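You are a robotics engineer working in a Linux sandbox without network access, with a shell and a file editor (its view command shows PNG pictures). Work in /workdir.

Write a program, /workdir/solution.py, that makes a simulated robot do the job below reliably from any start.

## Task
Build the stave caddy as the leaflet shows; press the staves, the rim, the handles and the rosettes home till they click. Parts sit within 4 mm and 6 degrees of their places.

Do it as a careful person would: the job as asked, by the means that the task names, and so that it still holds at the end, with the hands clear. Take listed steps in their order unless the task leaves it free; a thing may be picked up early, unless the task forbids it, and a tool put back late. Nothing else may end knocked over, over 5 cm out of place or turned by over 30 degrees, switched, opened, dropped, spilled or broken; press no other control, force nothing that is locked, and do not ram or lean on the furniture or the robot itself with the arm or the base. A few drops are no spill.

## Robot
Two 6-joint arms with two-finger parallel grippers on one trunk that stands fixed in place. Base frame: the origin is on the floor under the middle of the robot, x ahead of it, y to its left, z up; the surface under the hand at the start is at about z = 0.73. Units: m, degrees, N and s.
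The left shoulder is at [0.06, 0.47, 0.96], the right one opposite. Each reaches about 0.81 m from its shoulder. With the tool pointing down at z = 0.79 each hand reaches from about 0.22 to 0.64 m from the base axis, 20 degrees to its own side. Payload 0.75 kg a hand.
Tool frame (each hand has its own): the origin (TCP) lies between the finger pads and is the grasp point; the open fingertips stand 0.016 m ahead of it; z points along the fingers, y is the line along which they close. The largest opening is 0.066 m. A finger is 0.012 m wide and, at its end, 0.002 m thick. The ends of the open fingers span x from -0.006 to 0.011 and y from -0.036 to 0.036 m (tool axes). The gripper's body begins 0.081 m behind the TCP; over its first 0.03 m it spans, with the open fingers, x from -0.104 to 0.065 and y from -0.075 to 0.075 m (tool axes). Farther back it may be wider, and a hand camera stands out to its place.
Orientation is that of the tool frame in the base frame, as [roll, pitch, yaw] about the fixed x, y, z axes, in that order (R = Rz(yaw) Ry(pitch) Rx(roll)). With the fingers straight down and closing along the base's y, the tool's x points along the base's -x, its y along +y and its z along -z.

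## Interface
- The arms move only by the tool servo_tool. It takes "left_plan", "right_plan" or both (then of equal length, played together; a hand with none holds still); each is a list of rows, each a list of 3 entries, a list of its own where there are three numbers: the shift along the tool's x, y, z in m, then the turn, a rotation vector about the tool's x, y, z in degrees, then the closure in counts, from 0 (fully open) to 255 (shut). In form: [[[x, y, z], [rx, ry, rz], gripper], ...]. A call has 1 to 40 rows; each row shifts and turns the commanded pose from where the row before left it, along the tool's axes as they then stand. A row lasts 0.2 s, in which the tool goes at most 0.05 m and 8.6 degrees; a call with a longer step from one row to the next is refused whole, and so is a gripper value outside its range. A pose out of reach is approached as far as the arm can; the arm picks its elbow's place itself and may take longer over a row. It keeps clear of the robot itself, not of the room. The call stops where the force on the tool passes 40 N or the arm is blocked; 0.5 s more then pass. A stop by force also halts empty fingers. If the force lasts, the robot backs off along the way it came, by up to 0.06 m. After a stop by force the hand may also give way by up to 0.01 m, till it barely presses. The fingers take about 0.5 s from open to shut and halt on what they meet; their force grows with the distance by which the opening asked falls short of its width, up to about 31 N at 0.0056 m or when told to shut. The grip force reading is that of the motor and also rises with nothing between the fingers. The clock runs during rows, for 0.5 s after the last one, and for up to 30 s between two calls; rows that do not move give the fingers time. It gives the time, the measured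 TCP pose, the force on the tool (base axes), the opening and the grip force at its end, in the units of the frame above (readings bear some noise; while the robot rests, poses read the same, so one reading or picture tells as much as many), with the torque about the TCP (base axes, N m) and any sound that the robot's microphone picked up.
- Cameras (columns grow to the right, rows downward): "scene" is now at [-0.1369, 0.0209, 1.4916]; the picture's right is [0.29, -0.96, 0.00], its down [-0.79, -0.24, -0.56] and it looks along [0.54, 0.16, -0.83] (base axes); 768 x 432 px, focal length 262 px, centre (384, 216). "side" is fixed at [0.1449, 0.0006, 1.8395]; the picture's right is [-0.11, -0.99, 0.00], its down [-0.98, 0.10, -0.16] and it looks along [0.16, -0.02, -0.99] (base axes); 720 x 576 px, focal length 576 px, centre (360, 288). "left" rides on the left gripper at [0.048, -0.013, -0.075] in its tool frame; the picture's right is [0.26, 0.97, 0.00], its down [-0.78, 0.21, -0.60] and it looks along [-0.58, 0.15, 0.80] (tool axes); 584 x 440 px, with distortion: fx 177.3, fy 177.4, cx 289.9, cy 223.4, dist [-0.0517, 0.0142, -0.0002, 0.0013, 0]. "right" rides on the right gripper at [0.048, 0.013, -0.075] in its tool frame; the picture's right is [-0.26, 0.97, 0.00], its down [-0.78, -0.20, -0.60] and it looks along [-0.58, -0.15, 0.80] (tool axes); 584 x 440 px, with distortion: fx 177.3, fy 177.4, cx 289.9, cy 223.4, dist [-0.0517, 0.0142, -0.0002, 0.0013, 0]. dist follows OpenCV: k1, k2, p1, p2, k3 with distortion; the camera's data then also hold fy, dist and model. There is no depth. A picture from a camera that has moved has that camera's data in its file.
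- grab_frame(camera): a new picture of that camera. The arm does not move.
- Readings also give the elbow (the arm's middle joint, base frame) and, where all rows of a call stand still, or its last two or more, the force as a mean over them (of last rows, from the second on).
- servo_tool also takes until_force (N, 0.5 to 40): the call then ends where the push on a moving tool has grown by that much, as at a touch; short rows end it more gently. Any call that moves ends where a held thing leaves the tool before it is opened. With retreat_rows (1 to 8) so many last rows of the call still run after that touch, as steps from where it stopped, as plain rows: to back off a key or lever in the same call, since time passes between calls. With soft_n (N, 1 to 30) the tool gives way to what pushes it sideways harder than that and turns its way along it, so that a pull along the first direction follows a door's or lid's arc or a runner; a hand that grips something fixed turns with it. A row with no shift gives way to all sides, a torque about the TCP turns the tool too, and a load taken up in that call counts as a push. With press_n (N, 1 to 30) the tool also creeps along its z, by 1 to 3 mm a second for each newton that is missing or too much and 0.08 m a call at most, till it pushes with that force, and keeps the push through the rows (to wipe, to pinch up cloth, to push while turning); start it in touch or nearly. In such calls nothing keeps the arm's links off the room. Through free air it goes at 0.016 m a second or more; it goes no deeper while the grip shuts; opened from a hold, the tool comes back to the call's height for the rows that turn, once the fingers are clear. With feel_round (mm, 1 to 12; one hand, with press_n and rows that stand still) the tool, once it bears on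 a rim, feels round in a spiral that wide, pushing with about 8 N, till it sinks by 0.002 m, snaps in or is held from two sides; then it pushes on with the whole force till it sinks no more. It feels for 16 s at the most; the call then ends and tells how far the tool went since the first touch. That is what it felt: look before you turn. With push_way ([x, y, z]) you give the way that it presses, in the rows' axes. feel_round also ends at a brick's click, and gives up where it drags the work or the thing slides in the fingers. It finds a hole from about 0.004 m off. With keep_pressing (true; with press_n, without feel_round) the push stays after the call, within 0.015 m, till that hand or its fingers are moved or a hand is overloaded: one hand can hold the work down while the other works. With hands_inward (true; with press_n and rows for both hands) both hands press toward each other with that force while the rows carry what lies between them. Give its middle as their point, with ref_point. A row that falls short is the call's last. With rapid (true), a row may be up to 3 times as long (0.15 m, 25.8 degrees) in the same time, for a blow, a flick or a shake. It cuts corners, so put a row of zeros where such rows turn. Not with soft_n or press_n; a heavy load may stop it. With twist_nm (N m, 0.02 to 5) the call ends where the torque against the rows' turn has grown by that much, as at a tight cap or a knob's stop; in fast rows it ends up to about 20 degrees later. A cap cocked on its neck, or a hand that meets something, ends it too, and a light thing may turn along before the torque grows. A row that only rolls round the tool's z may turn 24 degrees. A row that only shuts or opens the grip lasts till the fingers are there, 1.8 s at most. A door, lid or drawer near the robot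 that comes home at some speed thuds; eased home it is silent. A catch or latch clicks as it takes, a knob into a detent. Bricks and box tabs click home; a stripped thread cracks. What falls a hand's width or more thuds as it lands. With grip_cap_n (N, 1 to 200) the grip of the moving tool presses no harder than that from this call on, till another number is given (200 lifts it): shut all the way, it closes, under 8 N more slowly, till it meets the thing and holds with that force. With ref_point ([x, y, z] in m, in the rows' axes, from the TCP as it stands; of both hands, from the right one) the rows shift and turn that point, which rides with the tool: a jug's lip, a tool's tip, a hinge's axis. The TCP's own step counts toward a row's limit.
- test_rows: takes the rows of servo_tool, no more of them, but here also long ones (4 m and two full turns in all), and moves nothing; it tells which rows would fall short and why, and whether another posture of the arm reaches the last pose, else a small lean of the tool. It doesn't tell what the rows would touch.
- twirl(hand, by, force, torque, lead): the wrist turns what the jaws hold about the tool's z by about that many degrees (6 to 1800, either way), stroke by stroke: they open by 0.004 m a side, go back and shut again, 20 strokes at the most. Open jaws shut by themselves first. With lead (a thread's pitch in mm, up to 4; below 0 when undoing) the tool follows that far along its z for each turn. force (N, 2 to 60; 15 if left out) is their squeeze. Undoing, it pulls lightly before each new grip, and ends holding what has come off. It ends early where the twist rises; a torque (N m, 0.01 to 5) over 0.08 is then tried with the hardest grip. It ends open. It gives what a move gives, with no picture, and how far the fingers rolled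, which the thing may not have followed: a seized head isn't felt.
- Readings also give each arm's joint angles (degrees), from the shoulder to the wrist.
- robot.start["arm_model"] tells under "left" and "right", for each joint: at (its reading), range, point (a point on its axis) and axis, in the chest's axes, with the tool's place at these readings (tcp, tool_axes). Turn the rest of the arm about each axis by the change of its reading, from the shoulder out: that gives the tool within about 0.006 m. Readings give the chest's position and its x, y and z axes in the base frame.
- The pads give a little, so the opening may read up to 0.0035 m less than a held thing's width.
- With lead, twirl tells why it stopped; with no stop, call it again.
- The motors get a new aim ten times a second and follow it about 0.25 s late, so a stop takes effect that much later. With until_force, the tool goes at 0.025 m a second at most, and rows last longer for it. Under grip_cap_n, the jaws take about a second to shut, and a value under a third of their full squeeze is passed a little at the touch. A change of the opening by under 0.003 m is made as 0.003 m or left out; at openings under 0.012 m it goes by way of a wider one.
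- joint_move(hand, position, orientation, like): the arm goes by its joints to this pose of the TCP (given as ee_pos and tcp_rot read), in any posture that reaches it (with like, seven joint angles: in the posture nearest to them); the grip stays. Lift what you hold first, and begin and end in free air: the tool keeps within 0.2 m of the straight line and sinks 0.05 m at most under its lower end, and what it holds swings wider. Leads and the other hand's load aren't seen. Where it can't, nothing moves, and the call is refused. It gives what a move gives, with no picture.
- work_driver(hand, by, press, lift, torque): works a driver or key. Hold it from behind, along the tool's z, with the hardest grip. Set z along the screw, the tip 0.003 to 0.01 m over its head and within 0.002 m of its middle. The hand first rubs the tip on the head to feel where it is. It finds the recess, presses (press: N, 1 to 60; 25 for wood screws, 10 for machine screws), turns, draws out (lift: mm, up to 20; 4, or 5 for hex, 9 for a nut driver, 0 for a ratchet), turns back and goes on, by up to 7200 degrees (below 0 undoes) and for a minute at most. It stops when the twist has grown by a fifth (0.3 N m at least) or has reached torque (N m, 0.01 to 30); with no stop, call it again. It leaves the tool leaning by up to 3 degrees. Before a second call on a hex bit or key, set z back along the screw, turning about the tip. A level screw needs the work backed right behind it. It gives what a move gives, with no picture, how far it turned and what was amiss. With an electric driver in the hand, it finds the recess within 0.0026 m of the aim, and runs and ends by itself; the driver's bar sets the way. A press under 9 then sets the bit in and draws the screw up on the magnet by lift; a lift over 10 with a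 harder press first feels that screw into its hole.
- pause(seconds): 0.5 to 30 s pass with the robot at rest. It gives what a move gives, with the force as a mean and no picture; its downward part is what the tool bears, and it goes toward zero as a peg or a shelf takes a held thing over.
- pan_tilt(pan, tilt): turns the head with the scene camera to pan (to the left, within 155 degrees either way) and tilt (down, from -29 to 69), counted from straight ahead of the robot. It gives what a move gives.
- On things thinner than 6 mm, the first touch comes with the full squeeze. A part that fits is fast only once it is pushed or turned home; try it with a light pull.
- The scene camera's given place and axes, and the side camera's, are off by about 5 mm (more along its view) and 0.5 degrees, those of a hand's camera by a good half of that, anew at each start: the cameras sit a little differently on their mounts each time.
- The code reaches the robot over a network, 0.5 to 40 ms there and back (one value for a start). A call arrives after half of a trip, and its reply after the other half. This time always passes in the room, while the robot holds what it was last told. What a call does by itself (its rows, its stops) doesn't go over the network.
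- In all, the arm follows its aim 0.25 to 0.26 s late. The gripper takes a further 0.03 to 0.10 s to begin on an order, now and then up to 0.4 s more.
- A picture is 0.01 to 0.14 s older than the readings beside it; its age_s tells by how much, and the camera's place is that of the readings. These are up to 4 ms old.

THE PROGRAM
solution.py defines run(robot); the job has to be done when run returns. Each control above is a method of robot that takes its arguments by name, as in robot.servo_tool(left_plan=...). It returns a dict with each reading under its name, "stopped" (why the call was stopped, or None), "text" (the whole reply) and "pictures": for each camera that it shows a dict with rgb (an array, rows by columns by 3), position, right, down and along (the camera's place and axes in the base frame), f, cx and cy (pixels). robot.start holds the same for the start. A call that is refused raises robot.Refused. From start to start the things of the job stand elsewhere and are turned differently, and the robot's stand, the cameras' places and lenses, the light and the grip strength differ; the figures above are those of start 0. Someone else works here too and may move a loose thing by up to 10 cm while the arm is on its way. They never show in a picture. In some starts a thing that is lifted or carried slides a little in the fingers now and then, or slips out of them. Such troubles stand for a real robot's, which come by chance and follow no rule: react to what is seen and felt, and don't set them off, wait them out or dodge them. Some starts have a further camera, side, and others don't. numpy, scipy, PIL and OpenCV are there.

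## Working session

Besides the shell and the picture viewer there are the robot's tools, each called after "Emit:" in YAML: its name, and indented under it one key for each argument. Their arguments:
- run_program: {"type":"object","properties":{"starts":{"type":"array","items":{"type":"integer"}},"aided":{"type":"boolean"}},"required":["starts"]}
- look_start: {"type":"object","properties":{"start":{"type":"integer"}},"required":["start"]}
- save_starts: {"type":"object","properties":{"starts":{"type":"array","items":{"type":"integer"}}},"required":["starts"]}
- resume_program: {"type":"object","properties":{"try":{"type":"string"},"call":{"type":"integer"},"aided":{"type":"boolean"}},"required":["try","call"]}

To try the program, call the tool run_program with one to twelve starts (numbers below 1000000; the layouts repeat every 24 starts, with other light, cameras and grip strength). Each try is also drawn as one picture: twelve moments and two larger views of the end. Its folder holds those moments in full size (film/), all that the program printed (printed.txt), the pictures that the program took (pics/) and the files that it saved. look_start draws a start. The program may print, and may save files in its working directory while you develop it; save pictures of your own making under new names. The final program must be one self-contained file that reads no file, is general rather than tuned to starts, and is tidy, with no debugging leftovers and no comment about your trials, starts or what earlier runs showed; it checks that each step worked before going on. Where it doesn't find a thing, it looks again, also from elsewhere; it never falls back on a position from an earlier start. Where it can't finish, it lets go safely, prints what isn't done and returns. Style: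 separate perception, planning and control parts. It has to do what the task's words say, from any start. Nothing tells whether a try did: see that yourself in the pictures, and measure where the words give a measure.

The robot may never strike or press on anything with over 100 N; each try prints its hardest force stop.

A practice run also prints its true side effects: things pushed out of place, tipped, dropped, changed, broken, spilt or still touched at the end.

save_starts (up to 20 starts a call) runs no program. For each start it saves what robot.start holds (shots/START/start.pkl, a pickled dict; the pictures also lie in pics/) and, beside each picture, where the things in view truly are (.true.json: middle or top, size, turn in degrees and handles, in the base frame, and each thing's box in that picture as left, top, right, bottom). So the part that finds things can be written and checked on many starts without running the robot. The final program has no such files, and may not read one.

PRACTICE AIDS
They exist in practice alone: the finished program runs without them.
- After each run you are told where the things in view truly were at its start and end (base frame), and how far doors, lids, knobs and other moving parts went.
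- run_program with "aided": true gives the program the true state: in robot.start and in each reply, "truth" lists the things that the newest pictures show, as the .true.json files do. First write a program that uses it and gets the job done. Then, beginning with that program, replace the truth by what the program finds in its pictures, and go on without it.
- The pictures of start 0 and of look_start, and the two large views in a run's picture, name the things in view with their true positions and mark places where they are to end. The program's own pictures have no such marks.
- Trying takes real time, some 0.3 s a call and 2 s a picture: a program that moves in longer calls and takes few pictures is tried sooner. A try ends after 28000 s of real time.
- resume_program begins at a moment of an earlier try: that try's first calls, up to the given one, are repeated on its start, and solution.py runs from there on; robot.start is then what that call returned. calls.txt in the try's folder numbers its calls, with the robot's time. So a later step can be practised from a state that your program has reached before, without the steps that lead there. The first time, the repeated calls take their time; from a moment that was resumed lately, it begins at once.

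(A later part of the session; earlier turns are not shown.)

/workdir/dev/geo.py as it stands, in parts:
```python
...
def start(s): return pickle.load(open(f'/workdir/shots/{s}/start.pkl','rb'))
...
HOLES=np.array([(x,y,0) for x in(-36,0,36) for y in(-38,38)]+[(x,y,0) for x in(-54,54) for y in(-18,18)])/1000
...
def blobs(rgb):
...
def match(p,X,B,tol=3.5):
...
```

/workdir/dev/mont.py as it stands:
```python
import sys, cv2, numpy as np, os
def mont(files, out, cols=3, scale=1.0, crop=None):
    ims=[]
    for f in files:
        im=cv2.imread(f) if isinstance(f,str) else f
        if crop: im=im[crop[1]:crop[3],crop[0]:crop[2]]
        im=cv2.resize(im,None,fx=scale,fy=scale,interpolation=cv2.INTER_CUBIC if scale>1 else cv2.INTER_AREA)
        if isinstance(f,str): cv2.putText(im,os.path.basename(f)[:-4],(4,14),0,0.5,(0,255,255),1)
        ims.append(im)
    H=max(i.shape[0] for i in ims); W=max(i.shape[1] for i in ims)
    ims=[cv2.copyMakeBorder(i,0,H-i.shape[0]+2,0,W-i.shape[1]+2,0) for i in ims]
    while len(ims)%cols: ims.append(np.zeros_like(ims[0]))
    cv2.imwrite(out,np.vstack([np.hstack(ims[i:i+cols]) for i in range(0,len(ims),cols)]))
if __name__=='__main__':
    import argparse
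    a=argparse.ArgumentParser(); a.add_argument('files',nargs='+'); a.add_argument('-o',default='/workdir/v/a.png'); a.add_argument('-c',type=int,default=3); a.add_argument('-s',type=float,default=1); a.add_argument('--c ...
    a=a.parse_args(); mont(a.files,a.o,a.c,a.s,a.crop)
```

View /workdir/v/a.png

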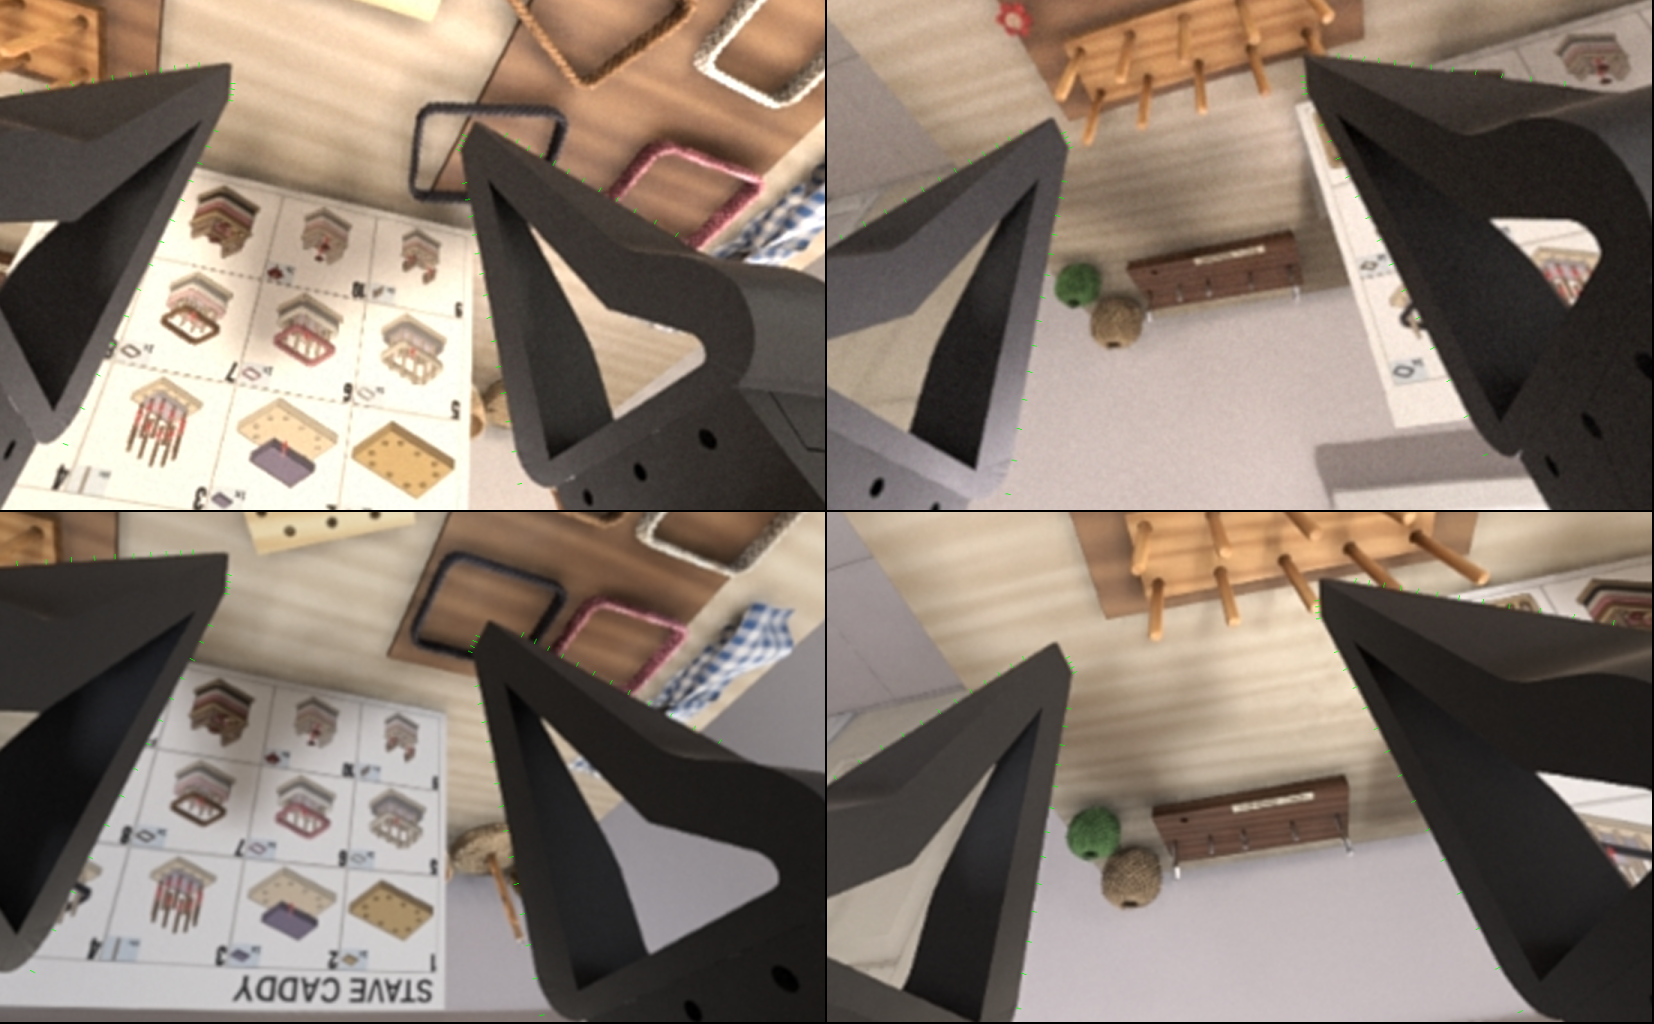

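```bash
mkdir -p /workdir/dev/src && cd /workdir/dev && python3 - <<'E'
import pickle,numpy as np
L,E=pickle.load(open('fing.pkl','rb'))
for l,(a,b) in zip(L,((.1,.9),(.25,.75),(.06,.82))): print(np.round([l[0]+a*(l[1]-l[0]),l[0]+b*(l[1]-l[0])],2).tolist())
E
cat > src/00_head.py <<'E'
"""Builds the stave caddy: pad, ten staves, four bands, rim, two handles and two rosettes.

Sections: geometry, kit and robot data, perception, control, planning, the job.
Lengths are in metres, angles in degrees, poses are 4 x 4 matrices in the base frame.
"""
import itertools

import cv2
import numpy as np
from scipy import ndimage
from scipy.optimize import least_squares
from scipy.spatial.transform import Rotation

MM = 0.001
UP = np.array([0.0, 0.0, 1.0])


class Trouble(Exception):
    """A step has not worked out."""


# ======================================================================================
# Geometry
# ======================================================================================

def spin(axis, angle):
    """Rotation matrix about the x (0), y (1) or z (2) axis."""
    c, s = np.cos(np.radians(angle)), np.sin(np.radians(angle))
    i, j = (axis + 1) % 3, (axis + 2) % 3
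    m = np.eye(3)
    m[i, i], m[i, j], m[j, i], m[j, j] = c, -s, s, c
    return m


def from_rotvec(vector):
    return cv2.Rodrigues(np.radians(np.asarray(vector, float)))[0]


def to_rotvec(matrix):
    return Rotation.from_matrix(matrix).as_rotvec(degrees=True)


def pose(position=(0, 0, 0), rotation=np.eye(3)):
    m = np.eye(4)
    m[:3, :3], m[:3, 3] = rotation, position
    return m


def flat_pose(x, y, z, yaw):
    return pose((x, y, z), spin(2, yaw))


def inverse(m):
    return pose(-m[:3, :3].T @ m[:3, 3], m[:3, :3].T)


def apply(m, points):
    return np.asarray(points, float) @ m[:3, :3].T + m[:3, 3]


def shifted(m, shift):
    return pose(m[:3, 3] + shift, m[:3, :3])


def nudged(m, change):
    """The pose shifted (mm) along and turned about its own axes."""
    return m @ pose(np.asarray(change[:3]) * MM, from_rotvec(change[3:]))


def blend(a, b, share):
    turn = from_rotvec(share * to_rotvec(a[:3, :3].T @ b[:3, :3]))
    return pose(a[:3, 3] + share * (b[:3, 3] - a[:3, 3]), a[:3, :3] @ turn)


def gap(a, b):
    """Distance and angle between two poses."""
    return np.linalg.norm(a[:3, 3] - b[:3, 3]), np.linalg.norm(to_rotvec(a[:3, :3].T @ b[:3, :3]))


def unit(v):
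    v = np.asarray(v, float)
    return v / np.maximum(np.linalg.norm(v, axis=-1, keepdims=True), 1e-12)


def bearing(v):
    return np.degrees(np.arctan2(v[1], v[0]))


def heading(angle):
    return spin(2, angle)[:, 0]


def yaw_of(m):
    return bearing(m[:3, 0])


def tilt_of(m):
    return np.degrees(np.arccos(np.clip(m[2, 2], -1, 1)))


def wrap(angle, period=360.0):
    return (angle + period / 2) % period - period / 2


def hand_down(yaw, lean=0.0, lean_to=None):
    """Tool rotation with the camera facing along yaw and the fingers leaning towards lean_to."""
    across = heading((yaw if lean_to is None else lean_to) - 90)
    return from_rotvec(lean * across) @ spin(2, yaw) @ np.diag([-1.0, 1.0, -1.0])

E
cat > src/10_robot.py <<'E'

# ======================================================================================
# Kinematics
# ======================================================================================

UPPER_ARM, FOREARM, HAND = np.array([0.06, 0.0, 0.3]), 0.3, 0.1995
FLANGE = np.array([[0.0, 0.0, 1.0], [0.0, 1.0, 0.0], [-1.0, 0.0, 0.0]])
JOINT_LOW = np.array([-150.0, -60.0, 30.0, -80.0, 8.0, -168.0])
JOINT_HIGH = np.array([150.0, 67.0, 160.0, 80.0, 120.0, 168.0])


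class Chain:
    """One arm's links, with the offsets of its joints and the mount of its camera."""

    def __init__(self, name):
        self.side = 1.0 if name == "right" else -1.0
        self.shoulder = np.array([0.06, -0.47 * self.side, 0.96])
        place = np.array([0.0483, 0.0128 * self.side, -0.0742])
        along = unit([-0.5768, -0.1528 * self.side, 0.8025])
        right = unit(np.cross(UP, along)) * -1.0
        self.nominal_mount = pose(place, np.column_stack([right, np.cross(along, right), along]))
        self.offsets = np.zeros(6)
        self.mount_error = np.zeros(6)

    def mount(self, error=None):
        """The camera's pose in the tool frame."""
        error = self.mount_error if error is None else error
        nominal = self.nominal_mount
        return pose(nominal[:3, 3] + error[:3] * MM, nominal[:3, :3] @ from_rotvec(error[3:]))

    def links(self, q):
        """Tool pose, and a point and the direction of each joint's axis."""
        s = self.side
        waist = spin(2, s * q[0])
        elbow = self.shoulder + waist @ spin(1, q[1]) @ UPPER_ARM
        fore = waist @ spin(1, q[1] + q[2] - 90)
        wrist = elbow + FOREARM * fore[:, 0]
        rolled = fore @ spin(0, s * q[3])
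        hand = rolled @ spin(1, q[4]) @ spin(0, s * q[5])
        points = np.array([self.shoulder, self.shoulder, elbow, elbow, wrist, wrist])
        axes = np.array([s * UP, waist[:, 1], waist[:, 1], s * fore[:, 0], rolled[:, 1], s * hand[:, 0]])
        return pose(wrist + HAND * hand[:, 0], hand @ FLANGE), points, axes

    def forward(self, q):
        return self.links(q)[0]

    def levers(self, q, point):
        """Speed of a point that rides with the tool, per radian of each joint (6 x 3)."""
        _, points, axes = self.links(q)
        return np.cross(axes, point - points)

    def solve(self, tool):
        """Joint angles for a tool pose, elbow up; beyond its reach the arm is stretched."""
        s = self.side
        w = tool[:3, 3] - HAND * tool[:3, 2] - self.shoulder
        upper = np.linalg.norm(UPPER_ARM)
        crank = np.degrees(np.arctan2(UPPER_ARM[0], UPPER_ARM[2]))
        span = np.clip(np.linalg.norm(w), 0.05, upper + FOREARM - 1e-5)
        lift = np.degrees(np.arccos((upper ** 2 + span ** 2 - FOREARM ** 2) / (2 * upper * span)))
        bend = np.degrees(np.arccos((span ** 2 - upper ** 2 - FOREARM ** 2) / (2 * upper * FOREARM)))
        q1 = np.degrees(np.arctan2(np.hypot(w[0], w[1]), w[2])) - lift - crank
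        q2 = bend + crank
        m = (spin(2, bearing(w)) @ spin(1, q1 + q2 - 90)).T @ tool[:3, :3] @ FLANGE.T
        wrist = np.degrees([s * np.arctan2(m[1, 0], -m[2, 0]), np.arccos(np.clip(m[0, 0], -1, 1)),
                            s * np.arctan2(m[0, 1], m[0, 2])])
        return np.array([s * bearing(w), q1, q2, *wrist])

    def true_pose(self, q):
        """Where the tool truly is when the motors read q."""
        return self.forward(q + self.offsets)

    def joints_for(self, tool):
        """What the motors read when the tool truly is at this pose."""
        return self.solve(tool) - self.offsets

    def margin(self, tool):
        """Degrees between a pose and the nearest end of a joint's useful range."""
        q = self.joints_for(tool)
        return min((q - JOINT_LOW).min(), (JOINT_HIGH - q).min())

E
cat > src/20_view.py <<'E'

# ======================================================================================
# Perception: pictures
# ======================================================================================

class View:
    """A picture with its lens and the pose of its camera."""

    def __init__(self, picture, camera=None, joints=None, width=None):
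        self.rgb = np.asarray(picture["rgb"], np.float32)
        self.focal = np.array([picture["f"], picture.get("fy", picture["f"])], float)
        self.centre = np.array([picture["cx"], picture["cy"]], float)
        self.dist = np.array(picture.get("dist", np.zeros(5)), float)
        if camera is None:
            axes = np.column_stack([picture["right"], picture["down"], picture["along"]])
            camera = pose(picture["position"], Rotation.from_matrix(axes).as_matrix())
        self.camera, self.joints, self.width = camera, joints, width
        self.free = np.ones(self.rgb.shape[:2], np.float32)
        self.cache = {}

    @property
    def eye(self):
        return self.camera[:3, 3]

    def project(self, points, camera=None):
        camera = self.camera if camera is None else camera
        p = (np.asarray(points) - camera[:3, 3]) @ camera[:3, :3]
        depth = np.maximum(p[..., 2], 1e-4)
        x, y = p[..., 0] / depth, p[..., 1] / depth
        k1, k2, p1, p2, _ = self.dist
        r2 = np.minimum(x * x + y * y, 6.0)
        k = 1 + k1 * r2 + k2 * r2 * r2
        u = x * k + 2 * p1 * x * y + p2 * (r2 + 2 * x * x)
        v = y * k + p1 * (r2 + 2 * y * y) + 2 * p2 * x * y
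        return np.stack([u, v], -1) * self.focal + self.centre

    def rays(self, pixels):
        matrix = np.array([[self.focal[0], 0, self.centre[0]], [0, self.focal[1], self.centre[1]], [0, 0, 1]])
        pixels = np.asarray(pixels, float)
        flat = cv2.undistortPoints(pixels.reshape(-1, 1, 2), matrix, self.dist)[:, 0]
        rays = unit(np.column_stack([flat, np.ones(len(flat))])) @ self.camera[:3, :3].T
        return rays.reshape(pixels.shape[:-1] + (3,))

    def on_level(self, pixels, z):
        """The points at height z that these pixels show."""
        rays = self.rays(pixels)
        return self.eye + rays * ((z - self.eye[2]) / np.minimum(rays[..., 2], -1e-3))[..., None]

    def read(self, pixels, image=None):
        """Values of the picture, or of another layer of it, between the pixels; zero outside."""
        pixels = np.asarray(pixels)
        count = pixels.size // 2
        flat = np.zeros((-(-count // 1024) * 1024, 2), np.float32)
        flat[:count] = np.clip(pixels.reshape(-1, 2), -1e4, 1e4)
        image = self.rgb if image is None else image
        values = cv2.remap(image, flat.reshape(-1, 1024, 2), None, cv2.INTER_LINEAR)
        return values.reshape((-1,) + image.shape[2:])[:count].reshape(pixels.shape[:-1] + image.shape[2:])

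    def shows(self, points):
        """Which points lie in the picture and clear of the fingers."""
        return self.read(self.project(points), self.free) > 0.99


def gauss_newton(residuals, start, rounds=6, step=1e-3):
    """Least squares for small, well-scaled problems."""
    x = np.array(start, float)
    for _ in range(rounds):
        r = residuals(x)
        jacobian = np.column_stack([(residuals(x + step * e) - r) / step for e in np.eye(len(x))])
        change = np.linalg.lstsq(jacobian, -r, rcond=None)[0]
        x += change
        if np.abs(change).max() < 2e-3:
            break
    return x


def soften(errors, scale):
    """Errors in units of scale, with the large ones made to count little."""
    e = errors / scale
    return np.sign(e) * 2 * np.sqrt(np.log1p(e * e / 4))


# ======================================================================================
# Perception: the hand's own fingers
# ======================================================================================

# Outline edges of the finger on the tool's +y side, from its inner face (mm), the side on
# which the background lies, and the number of points to check on each.
FINGER_EDGES = [((9.36, 5.30, 9.38), (16.54, 20.48, -26.12), 1, 12),
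                ((2.68, 0.08, 16.89), (-2.10, 0.08, 16.43), -1, 5),
                ((-5.12, 0.93, 7.83), (-23.49, 6.00, -43.57), -1, 14)]


def finger_outline(view, mount):
    """Pixels on the outline of both fingers, and the normals that point to the background."""
    pixels, normals = [], []
    for side in (-1, 1):
        for a, b, outward, count in FINGER_EDGES:
            points = (np.linspace(a, b, count) * MM + [0, view.width / 2, 0]) * [1, side, 1]
            u = view.project(points, mount)
            t = unit(np.gradient(u, axis=0))
            pixels.append(u)
            normals.append(np.column_stack([t[:, 1], -t[:, 0]]) * outward * side)
    return np.concatenate(pixels), np.concatenate(normals)


def sight_fingers(chain, views):
    """The mount error that the open fingers show, and their measured outline."""
    view = views[0]
    light = np.mean([v.rgb.max(2) for v in views], axis=0)
    dim = np.minimum(light, 140)
    shifts = np.array(list(itertools.product(range(-24, 25, 2), repeat=2)), float)[:, None]
    found = []
    for depth in range(-12, 13, 2):
        error = np.r_[depth * unit(-chain.nominal_mount[:3, 3] + [0, 0, 0.016]), 0, 0, 0]
        u, n = finger_outline(view, chain.mount(error))
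        score = (view.read(u + 2.5 * n + shifts, dim) - view.read(u - 2.5 * n + shifts, dim)).sum(1)
        found.append((score.max(), u + shifts[score.argmax()]))
    target = max(found, key=lambda f: f[0])[1]
    error = np.zeros(6)
    error[:3] = gauss_newton(lambda t: (finger_outline(view, chain.mount(np.r_[t, 0, 0, 0]))[0] - target).ravel(),
                             np.zeros(3))
    for reach in (4.0, 2.0, 1.0):
        u, n = finger_outline(view, chain.mount(error))
        steps = np.arange(-reach - 2, reach + 2.01, 0.25)
        profiles = view.read(u[:, None] + n[:, None] * steps[:, None], light)
        first = (profiles[:, 12:-4] - profiles[:, 4:-12]).argmax(1)
        windows = np.array([p[k:k + 17] for p, k in zip(profiles, first)])
        low, high = windows[:, :2].mean(1), windows[:, -2:].mean(1)
        share = np.clip((high[:, None] - windows) / np.maximum(high - low, 1)[:, None], 0, 1)
        edge = u + n * (steps[first] + 0.25 * (share.sum(1) - 0.5))[:, None]
        outline = (view, edge, high > low + 35)
        error = gauss_newton(lambda e: np.r_[finger_errors(chain, outline, e), e / MOUNT_SPREAD], error)
    return error, outline


def finger_errors(chain, outline, mount_error):
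    view, edge, valid = outline
    u, n = finger_outline(view, chain.mount(mount_error))
    return soften(((edge - u) * n).sum(1) * valid, 0.25)


MOUNT_SPREAD = np.array([3.0, 3.0, 3.0, 0.3, 0.3, 0.3])

E
cat > build.sh <<'E'
#!/bin/bash
# usage: build.sh [extra files...]  -> dev/lib.py (library) and solution.py (library + extras)
cd /workdir/dev
cat src/*.py > lib.py
cat lib.py "$@" > ../solution.py
E
chmod +x build.sh; ./build.sh; cat > cal3.py <<'E'
from lib import *
import pickle,sys
np.set_printoptions(suppress=True,linewidth=220,precision=2)
import geo
def readpose(r,h): return pose(r[h+'_ee_pos'],Rotation.from_euler('xyz',r[h+'_tcp_rot'],degrees=True).as_matrix())
data={}
for run in ['004_start0','004_start14','004_start2']:
    L=pickle.load(open(f'/workdir/runs/{run}/log.pkl','rb'))
    for h in ('right','left'):
        ch=Chain(h); V=[]
        for tag,hh,r,last in L:
            if hh!=h: continue
            q=ch.solve(readpose(last,h)); v=View(r['pictures'][h],None,q,last[h+'_width']); v.r=r; v.last=last; V.append(v)
        print(run,h,'q err',np.abs([v.joints-np.delete(v.last[h+'_joint angles'],2) for v in V]).mean(0), 'mount',np.mean([to_rotvec((ch.forward(v.joints)@ch.mount())[:3,:3].T@v.camera[:3,:3]) for v in V],0))
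        for sub in (V[:1],V[:6],V[6:12],V):
            e,out=sight_fingers(ch,sub); print('   ',e,out[2].mean(),np.abs(finger_errors(ch,out,e)).mean())
        ch.mount_error=e
        t=[t for t in V[0].r['truth'] if 'base' in t['name']][0]; B=flat_pose(*t['centre'][:2],0.748,t['yaw']); X=apply(B,geo.HOLES)
        if run=='004_start0' and h=='right': ch.offsets=np.array([0,0,-1,-4,4,6.])
        obs=[]
        for v in V:
            p=dict(v.r['pictures'][h])
            m=None
            for off in (ch.offsets,[0,0,-1,4,4,6.],[0,0,1,4,-4,6.],[0,0,-1,-4,-4,6.]):
                c=ch.forward(v.joints+off)@ch.mount(); p.update(position=c[:3,3],right=c[:3,0],down=c[:3,1],along=c[:3,2])
                m=geo.match(p,X,geo.blobs(p['rgb']))
                if m and m[2].sum()>7 and m[1]<0.2: v.rgb=None; v.free=None; v.r=None; obs.append((v,geo.HOLES[m[2]],m[3])); break
        out[0].rgb=None
        data[run,h]=(obs,out,e,B); print('    n',len(obs))
pickle.dump(data,open('cal3.pkl','wb'))
E
python3 cal3.py
```

```text
[[9.36, 5.29, 9.38], [16.55, 20.48, -26.12]]
[[2.69, 0.08, 16.89], [-2.11, 0.08, 16.43]]
[[-5.12, 0.93, 7.83], [-23.49, 6.0, -43.57]]
004_start0 right q err [0.03 0.08 0.14 0.07 0.1  0.08] mount [ 0.02 -0.03  0.07]
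    [ 0.33  1.03 -5.33 -0.4  -0.1   0.31] 0.3387096774193548 0.3332282493699827
    [ 0.38 -0.07 -5.63 -0.27 -0.01 -0.07] 1.0 0.3144574621815181
    [ 0.41 -0.03 -5.58 -0.3  -0.02 -0.08] 1.0 0.3533009950873553
    [ 0.41 -0.04 -5.61 -0.3  -0.01 -0.07] 1.0 0.315420914964393
    n 22
004_start0 left q err [0.02 0.07 0.13 0.05 0.09 0.08] mount [ 0.01 -0.08  0.04]
    [ 0.09  3.25  1.33 -0.05 -0.94  0.9 ] 0.9032258064516129 0.4770833616262972
    [ 1.61 -0.1  -4.03 -0.12 -0.25  0.36] 0.6774193548387096 0.30945968227630166
    [-1.45  1.82  9.16 -0.29  0.57 -0.26] 0.532258064516129 0.5348702898528305
    [ 1.69 -0.33 -4.37 -0.11 -0.2   0.3 ] 0.6774193548387096 0.3031556374207424
    n 20
004_start14 right q err [0.03 0.08 0.14 0.06 0.1  0.08] mount [ 0.04  0.03 -0.06]
    [-2.62 -5.29  8.89 -0.2   1.06 -0.61] 0.8709677419354839 0.548689491073643
    [-0.41 -0.35  1.13 -0.26  0.    0.23] 1.0 0.33059855406175875
    [-0.36 -0.38  1.22 -0.32  0.01  0.23] 1.0 0.3050755098753981
    [-0.39 -0.36  1.19 -0.29 -0.    0.23] 1.0 0.2757155910798478
    n 22
004_start14 left q err [0.02 0.08 0.14 0.03 0.1  0.06] mount [-0.04  0.01 -0.05]
    [-1.85 -2.14  1.37  0.01  0.19  0.16] 0.8709677419354839 0.5330252396777282
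    [-1.8  -2.1   1.52 -0.03  0.16  0.14] 1.0 0.36342292435939527
    [-1.79 -2.07  1.51 -0.05  0.15  0.17] 1.0 0.3532868583214024
    [-1.8  -2.1   1.54 -0.04  0.16  0.14] 1.0 0.2804511472826234
    n 22
004_start2 right q err [0.03 0.07 0.12 0.05 0.07 0.06] mount [-0.01 -0.    0.01]
    [10.85 20.28  1.    0.13  0.34  0.39] 0.27419354838709675 0.29295146737513816
    [ 3.63 -1.29  3.61 -0.18  0.02  0.01] 1.0 0.3585167133806863
    [ 3.64 -1.38  3.51 -0.16  0.07  0.  ] 1.0 0.2996378022572163
    [ 3.64 -1.29  3.58 -0.18  0.03  0.02] 1.0 0.2903221273299523
    n 22
004_start2 left q err [0.02 0.08 0.14 0.05 0.09 0.06] mount [ 0.   -0.01  0.  ]
    [-2.42 -0.93 -0.18  0.13  0.4  -0.2 ] 0.9032258064516129 0.3613011957466716
    [-2.35 -1.12 -0.04  0.04  0.48 -0.22] 0.9838709677419355 0.34752923195244934
    [-2.38 -1.02 -0.07  0.09  0.43 -0.23] 1.0 0.35688281776104186
    [-2.38 -1.08 -0.07  0.07  0.47 -0.22] 1.0 0.34404532626731854
    n 22
```

```bash
cd /workdir/dev && cat > t1.py <<'E'
from lib import *
import pickle
from mont import mont
L=pickle.load(open(f'/workdir/runs/004_start0/log.pkl','rb'))
ims=[]
for h,sl in (('left',slice(0,22)),('left',slice(6,12))):
    ch=Chain(h); V=[View(r['pictures'][h],None,None,0.066) for tag,hh,r,last in L if hh==h][sl]
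    e,out=sight_fingers(ch,V)
    im=cv2.resize(np.mean([v.rgb for v in V],0).astype(np.uint8)[...,::-1],None,fx=3,fy=3,interpolation=cv2.INTER_CUBIC)
    u,n=finger_outline(V[0],ch.mount(e))
    for a in u: cv2.circle(im,tuple(((a+.5)*3).astype(int)),2,(0,255,0),-1)
    ims.append(im[450:1130,400:1300])
mont(ims,'/workdir/v/a.png',2,0.9)
E
python3 t1.py
```

```text
(no output)
```

View /workdir/v/a.png

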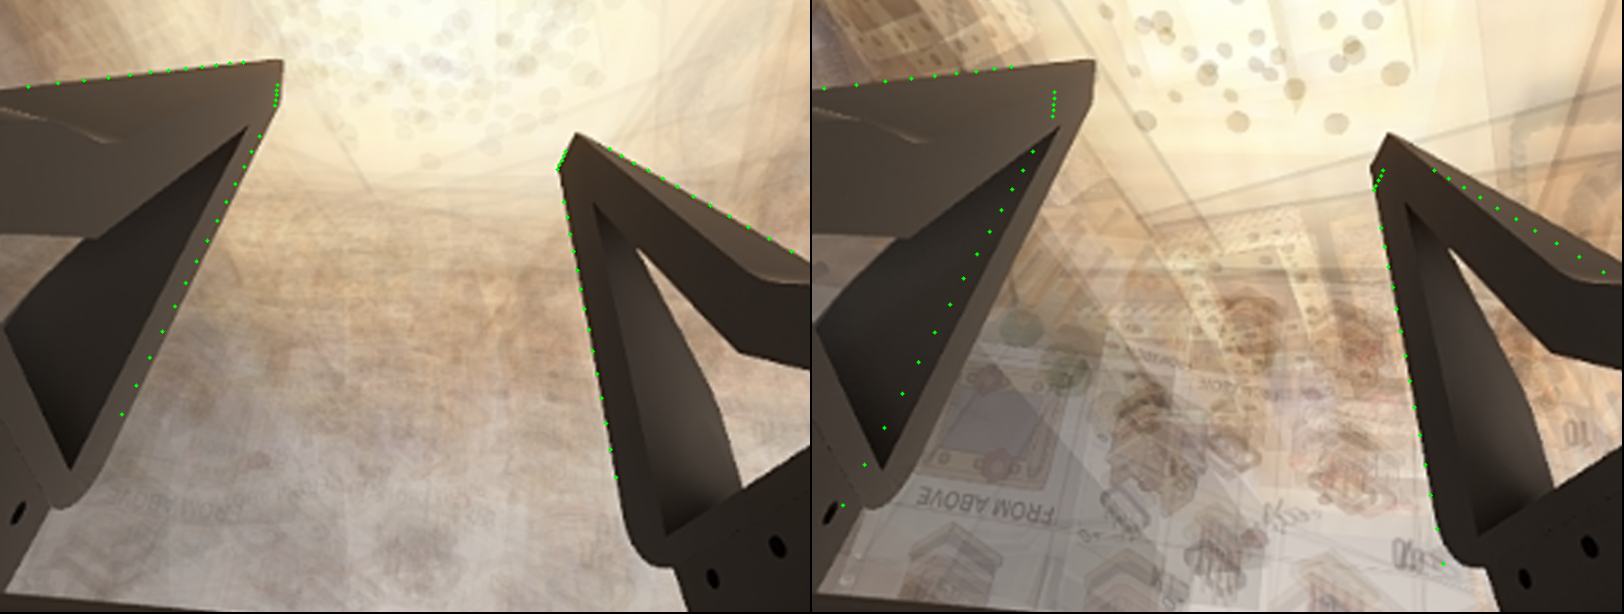

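```bash
cd /workdir/dev && python3 - <<'E'
import re
s=open('src/20_view.py').read()
a=s.index('def finger_outline'); b=s.index('    for reach in (4.0')
s=s[:a]+'''FINGER_HULLS = [[(7.5, 0, 18), (7.5, 3, 18), (-6, 0, 18), (-6, 3, 18), (18, 23, -28), (18, 4, -28),
                 (-30, 6, -58), (-30, 30, -58)],
                [(21, 4, -28), (21, 28, -28), (29, 6, -38), (29, 34, -38), (31, 6, -50), (31, 36, -50),
                 (-30, 6, -58), (-30, 45, -58), (25, 6, -68), (25, 45, -68)]]
MOUNT_SPREAD = np.array([3.0, 3.0, 3.0, 0.3, 0.3, 0.3])


def finger_outline(view, mount, shifts=np.zeros(3)):
    """Pixels on the outline of both fingers, and the normals that point to the background."""
    pixels, normals = [], []
    for side in (-1, 1):
        for a, b, outward, count in FINGER_EDGES:
            points = (np.linspace(a, b, count) * MM + [0, view.width / 2, 0]) * [1, side, 1]
            u = view.project(points - shifts[..., None, :], mount)
            t = unit(np.gradient(u, axis=-2))
            pixels.append(u)
            normals.append(t[..., ::-1] * [1, -1] * outward * side)
    return np.concatenate(pixels, -2), np.concatenate(normals, -2)


def mask_fingers(view, mount):
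    """Marks what the fingers and the gripper's body hide."""
    for side, hull in itertools.product((-1, 1), FINGER_HULLS):
        corners = (np.array(hull) * MM + [0, view.width / 2, 0]) * [1, side, 1]
        outline = cv2.convexHull(np.round(view.project(corners, mount)).astype(np.int32))
        cv2.fillConvexPoly(view.free, outline, 0)
    view.free[345:] = 0
    view.free = cv2.erode(view.free, np.ones((3, 3), np.uint8))


def sight_fingers(chain, views):
    """The mount error that the open fingers show, and their measured outline."""
    view = views[0]
    light = np.mean([v.rgb.max(2) for v in views], axis=0)
    shifts = np.array(list(itertools.product(range(-11, 12), repeat=3)), float)
    u, n = finger_outline(view, chain.nominal_mount, shifts * MM)
    rise = view.read(u + 1.5 * n, light) - view.read(u - 1.5 * n, light)
    error = np.r_[shifts[np.clip(rise, -60, 60).sum(1).argmax()], 0, 0, 0]
'''+s[b:]
s=s.replace("(4.0, 2.0, 1.0)","(2.5, 1.5, 1.0)").replace('''

MOUNT_SPREAD = np.array([3.0, 3.0, 3.0, 0.3, 0.3, 0.3])

''','\n').replace("-43.57), -1, 14)]\n\n\n","-43.57), -1, 14)]\n")
if 'MOUNT_SPREAD =' not in s: s=s.replace("(25, 45, -68)]]\n","(25, 45, -68)]]\nMOUNT_SPREAD = np.array([3.0, 3.0, 3.0, 0.3, 0.3, 0.3])\n\n")
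open('src/20_view.py','w').write(s)
E
./build.sh; python3 cal3.py | grep -v 'q err'; cat > t1.py <<'E'
from lib import *
import pickle
from mont import mont
log,pics=pickle.load(open(f'/workdir/runs/005_start2/log.pkl','rb'))
ims=[]
for i in (0,2,4,7,9,12):
    tag,h,r,last=pics[i]
    ch=Chain(h); ch.mount_error=np.array([3.64,-1.29,3.58,-0.18,0.03,0.02] if h=='right' else [-2.38,-1.08,-0.07,0.07,0.47,-0.22])
    v=View(r['pictures'][h],None,None,last[h+'_width']); mask_fingers(v,ch.mount())
    im=v.rgb[...,::-1].copy(); im[...,1]+=60*(1-v.free); ims.append(np.clip(im,0,255).astype(np.uint8)[120:400])
mont(ims,'/workdir/v/a.png',3,1)
E
python3 t1.py
```

```text
    [-1.87 -4.77  2.16 -0.16  0.96 -0.78] 0.8870967741935484 0.6332092941853713
    [ 0.38 -0.06 -5.63 -0.27 -0.01 -0.07] 1.0 0.3121708373001453
    [ 0.41 -0.03 -5.57 -0.3  -0.02 -0.08] 1.0 0.34978214783621076
    [ 0.41 -0.04 -5.61 -0.3  -0.01 -0.07] 1.0 0.3148713464308489
    n 22
    [ 2.14 -1.39 -5.85 -0.16  0.01  0.07] 0.9354838709677419 0.30753640354238926
    [ 2.21 -1.31 -5.92 -0.18 -0.05  0.09] 1.0 0.33195638858686144
    [ 2.21 -1.36 -5.93 -0.2  -0.02  0.08] 0.967741935483871 0.27230269820159636
    [ 2.2  -1.34 -5.92 -0.18 -0.03  0.08] 1.0 0.25676817612742137
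    n 21
    [-1.39 -2.01  4.38 -0.25  0.19 -0.12] 0.6774193548387096 0.5751748036639582
    [  4.95  -2.92 -11.86  -0.8    0.12  -1.12] 1.0 2.420491073101799
    [-0.36 -0.38  1.23 -0.32  0.01  0.24] 1.0 0.304336017030067
    [-0.4  -0.34  1.19 -0.29 -0.01  0.24] 1.0 0.2913555625807572
    n 22
    [-1.86 -2.16  1.36  0.02  0.2   0.17] 0.8709677419354839 0.5517981514896483
    [-1.81 -2.1   1.51 -0.03  0.16  0.14] 1.0 0.35243811931174135
    [-1.8  -2.08  1.51 -0.05  0.16  0.16] 1.0 0.34817502011274387
    [-1.79 -2.08  1.54 -0.05  0.15  0.14] 1.0 0.27495500309916765
    n 22
    [ 0.44 -2.93  9.63 -0.3  -0.53  0.32] 0.7419354838709677 0.44292205242195276
    [ 3.67 -1.23  3.7  -0.25 -0.    0.02] 1.0 0.35259002153116326
    [ 3.2  -1.01  4.52 -0.14 -0.04  0.11] 0.6612903225806451 0.39924376008268575
    [ 3.66 -1.24  3.64 -0.23  0.01  0.03] 1.0 0.3028379361933735
    n 22
    [-2.4  -0.92 -0.16  0.12  0.39 -0.2 ] 0.9032258064516129 0.35141731448785724
    [-2.35 -1.11 -0.04  0.04  0.48 -0.23] 0.9838709677419355 0.34440643039481506
    [-2.38 -1.02 -0.07  0.09  0.43 -0.23] 1.0 0.3544864046124085
    [-2.38 -1.08 -0.07  0.08  0.47 -0.22] 1.0 0.33598006225224053
    n 22
```

View /workdir/v/a.png

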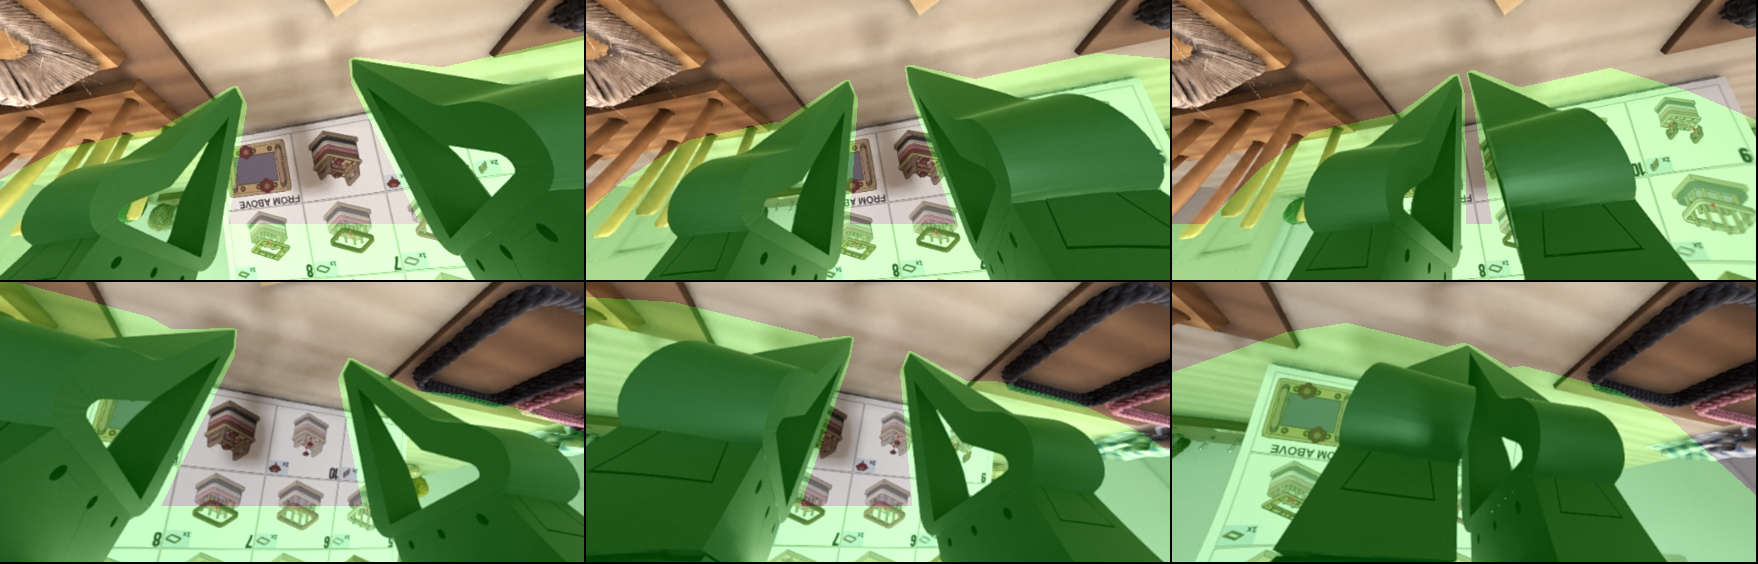

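```bash
cd /workdir/dev && python3 - <<'E'
s=open('src/20_view.py').read()
a=s.index('def sight_fingers'); b=s.index('def finger_errors')
s=s[:a]+'''def sight_fingers(chain, views):
    """The mount error that the open fingers show, and their measured outline."""
    view = views[0]
    light = np.mean([v.rgb.max(2) for v in views], axis=0)
    shifts = np.array(list(itertools.product(range(-11, 12), repeat=3)), float)
    u, n = finger_outline(view, chain.nominal_mount, shifts * MM)
    outside = np.minimum(view.read(u + 1.5 * n, light), view.read(u + 5 * n, light))
    scores = np.clip(outside - view.read(u - 1.5 * n, light), -60, 90).sum(1)
    fits = []
    for _ in range(4):
        best = shifts[scores.argmax()]
        scores[np.linalg.norm(shifts - best, axis=1) < 4] = -np.inf
        error = np.r_[best, 0, 0, 0]
        for reach in (2.5, 1.5, 1.0):
            outline = trace_fingers(view, chain.mount(error), light, reach)
            error = gauss_newton(lambda e: np.r_[finger_errors(chain, outline, e), e / MOUNT_SPREAD], error, 3)
        close = np.abs(finger_errors(chain, outline, error)) < 1.5
        fits.append((outline[2][close].sum(), error, outline))
    return max(fits, key=lambda f: f[0])[1:]


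def trace_fingers(view, mount, light, reach):
    """The dark-to-light edges next to the expected outline, and a weight for each."""
    u, n = finger_outline(view, mount)
    steps = np.arange(-reach - 2, reach + 2.01, 0.25)
    profiles = view.read(u[:, None] + n[:, None] * steps[:, None], light)
    first = (profiles[:, 12:-4] - profiles[:, 4:-12]).argmax(1)
    windows = np.array([p[k:k + 17] for p, k in zip(profiles, first)])
    low, high = windows[:, :2].mean(1), windows[:, -2:].mean(1)
    share = np.clip((high[:, None] - windows) / np.maximum(high - low, 1)[:, None], 0, 1)
    edge = u + n * (steps[first] + 0.25 * (share.sum(1) - 0.5))[:, None]
    return view, edge, np.clip((high - low - 25) / 40, 0, 1)


'''+s[b:]
s=s.replace("view, edge, valid = outline","view, edge, weight = outline").replace(".sum(1) * valid, 0.25)",".sum(1), 0.25) * weight")
s=s.replace("[(21, 4, -28), (21, 28, -28), (29, 6, -38), (29, 34, -38), (31, 6, -50), (31, 36, -50),","[(19, 4, -28), (19, 24, -28), (25, 6, -37), (25, 28, -37), (27, 6, -48), (27, 30, -48),")
open('src/20_view.py','w').write(s)
E
./build.sh; python3 cal3.py | grep -v 'q err' | awk 'NR%5==1||NR%5==2||NR%5==4'; cat > t1.py <<'E'
from lib import *
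import pickle,os,geo,time
np.set_printoptions(suppress=True,linewidth=220,precision=2)
L,E=pickle.load(open('fing.pkl','rb'))
for s in sorted(os.listdir('/workdir/shots'),key=int):
    d=geo.start(s)
    for h in ('left','right'):
        ch=Chain(h); v=View(d['pictures'][h],None,None,d[h+'_width']); t=time.time(); e,out=sight_fingers(ch,[v])
        if np.abs(e[:3]-E[s+h][3:]).max()>0.7: print(s,h,e,E[s+h][3:],out[2].mean(),np.abs(finger_errors(ch,out,e)).mean(),time.time()-t)
E
python3 t1.py
```

```text
    [-1.88 -4.76  2.11 -0.15  0.95 -0.78] 0.8616207 0.6127381026434834
    [ 0.38 -0.08 -5.62 -0.27 -0.   -0.07] 0.9756546 0.3070606634301168
    [ 0.41 -0.03 -5.61 -0.3  -0.01 -0.07] 1.0 0.31368731557360086
    [ 2.14 -1.4  -5.84 -0.16  0.01  0.07] 0.9374124 0.304419949732537
    [ 2.21 -1.3  -5.91 -0.18 -0.05  0.09] 0.9864101 0.32256458355189355
    [ 2.2  -1.33 -5.91 -0.18 -0.04  0.08] 0.9815999 0.25577993350415
    [-0.4  -0.3   1.19 -0.28 -0.02  0.26] 0.78987706 0.3761071547746935
    [-0.41 -0.41  1.12 -0.25  0.03  0.24] 0.94130915 0.3013800401454516
    [-0.39 -0.35  1.19 -0.29 -0.01  0.24] 0.9887845 0.2826799860471469
    [-1.84 -2.1   1.41  0.01  0.17  0.15] 0.8142639 0.4775810814529943
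    [-1.81 -2.1   1.51 -0.03  0.16  0.14] 1.0 0.36183114634313324
    [-1.79 -2.08  1.54 -0.05  0.15  0.14] 1.0 0.27579662492438994
    [ 0.64 -3.65  9.9  -0.29 -0.16  0.1 ] 0.7443753 0.4978712914106191
    [ 3.67 -1.21  3.7  -0.25 -0.01  0.02] 0.9844105 0.3355987851826222
    [ 3.67 -1.24  3.64 -0.23  0.02  0.03] 1.0 0.2872511698282554
    [-2.45 -0.96 -0.18  0.15  0.42 -0.2 ] 0.87667626 0.3452143805221744
    [-2.38 -0.98 -0.08  0.09  0.41 -0.23] 0.91633666 0.3239825717381781
    [-2.39 -1.04 -0.08  0.09  0.45 -0.22] 0.9911431 0.3432245879070158
0 left [ 2.33 -1.24 -5.95 -0.23 -0.08  0.07] [0.61 2.36 0.13] 0.94067425 0.460924247301563 0.297623872756958
2 right [ 3.79 -1.11  2.56 -0.04  0.07  0.12] [ 3.8  -1.39  3.63] 0.73680085 0.20005487298748745 0.2360684871673584
77777 left [  5.63   2.01 -14.1    0.5   -0.72   1.13] [ 1.1  -1.68 -0.89] 0.7350423 0.42243124192544035 0.2521963119506836
```

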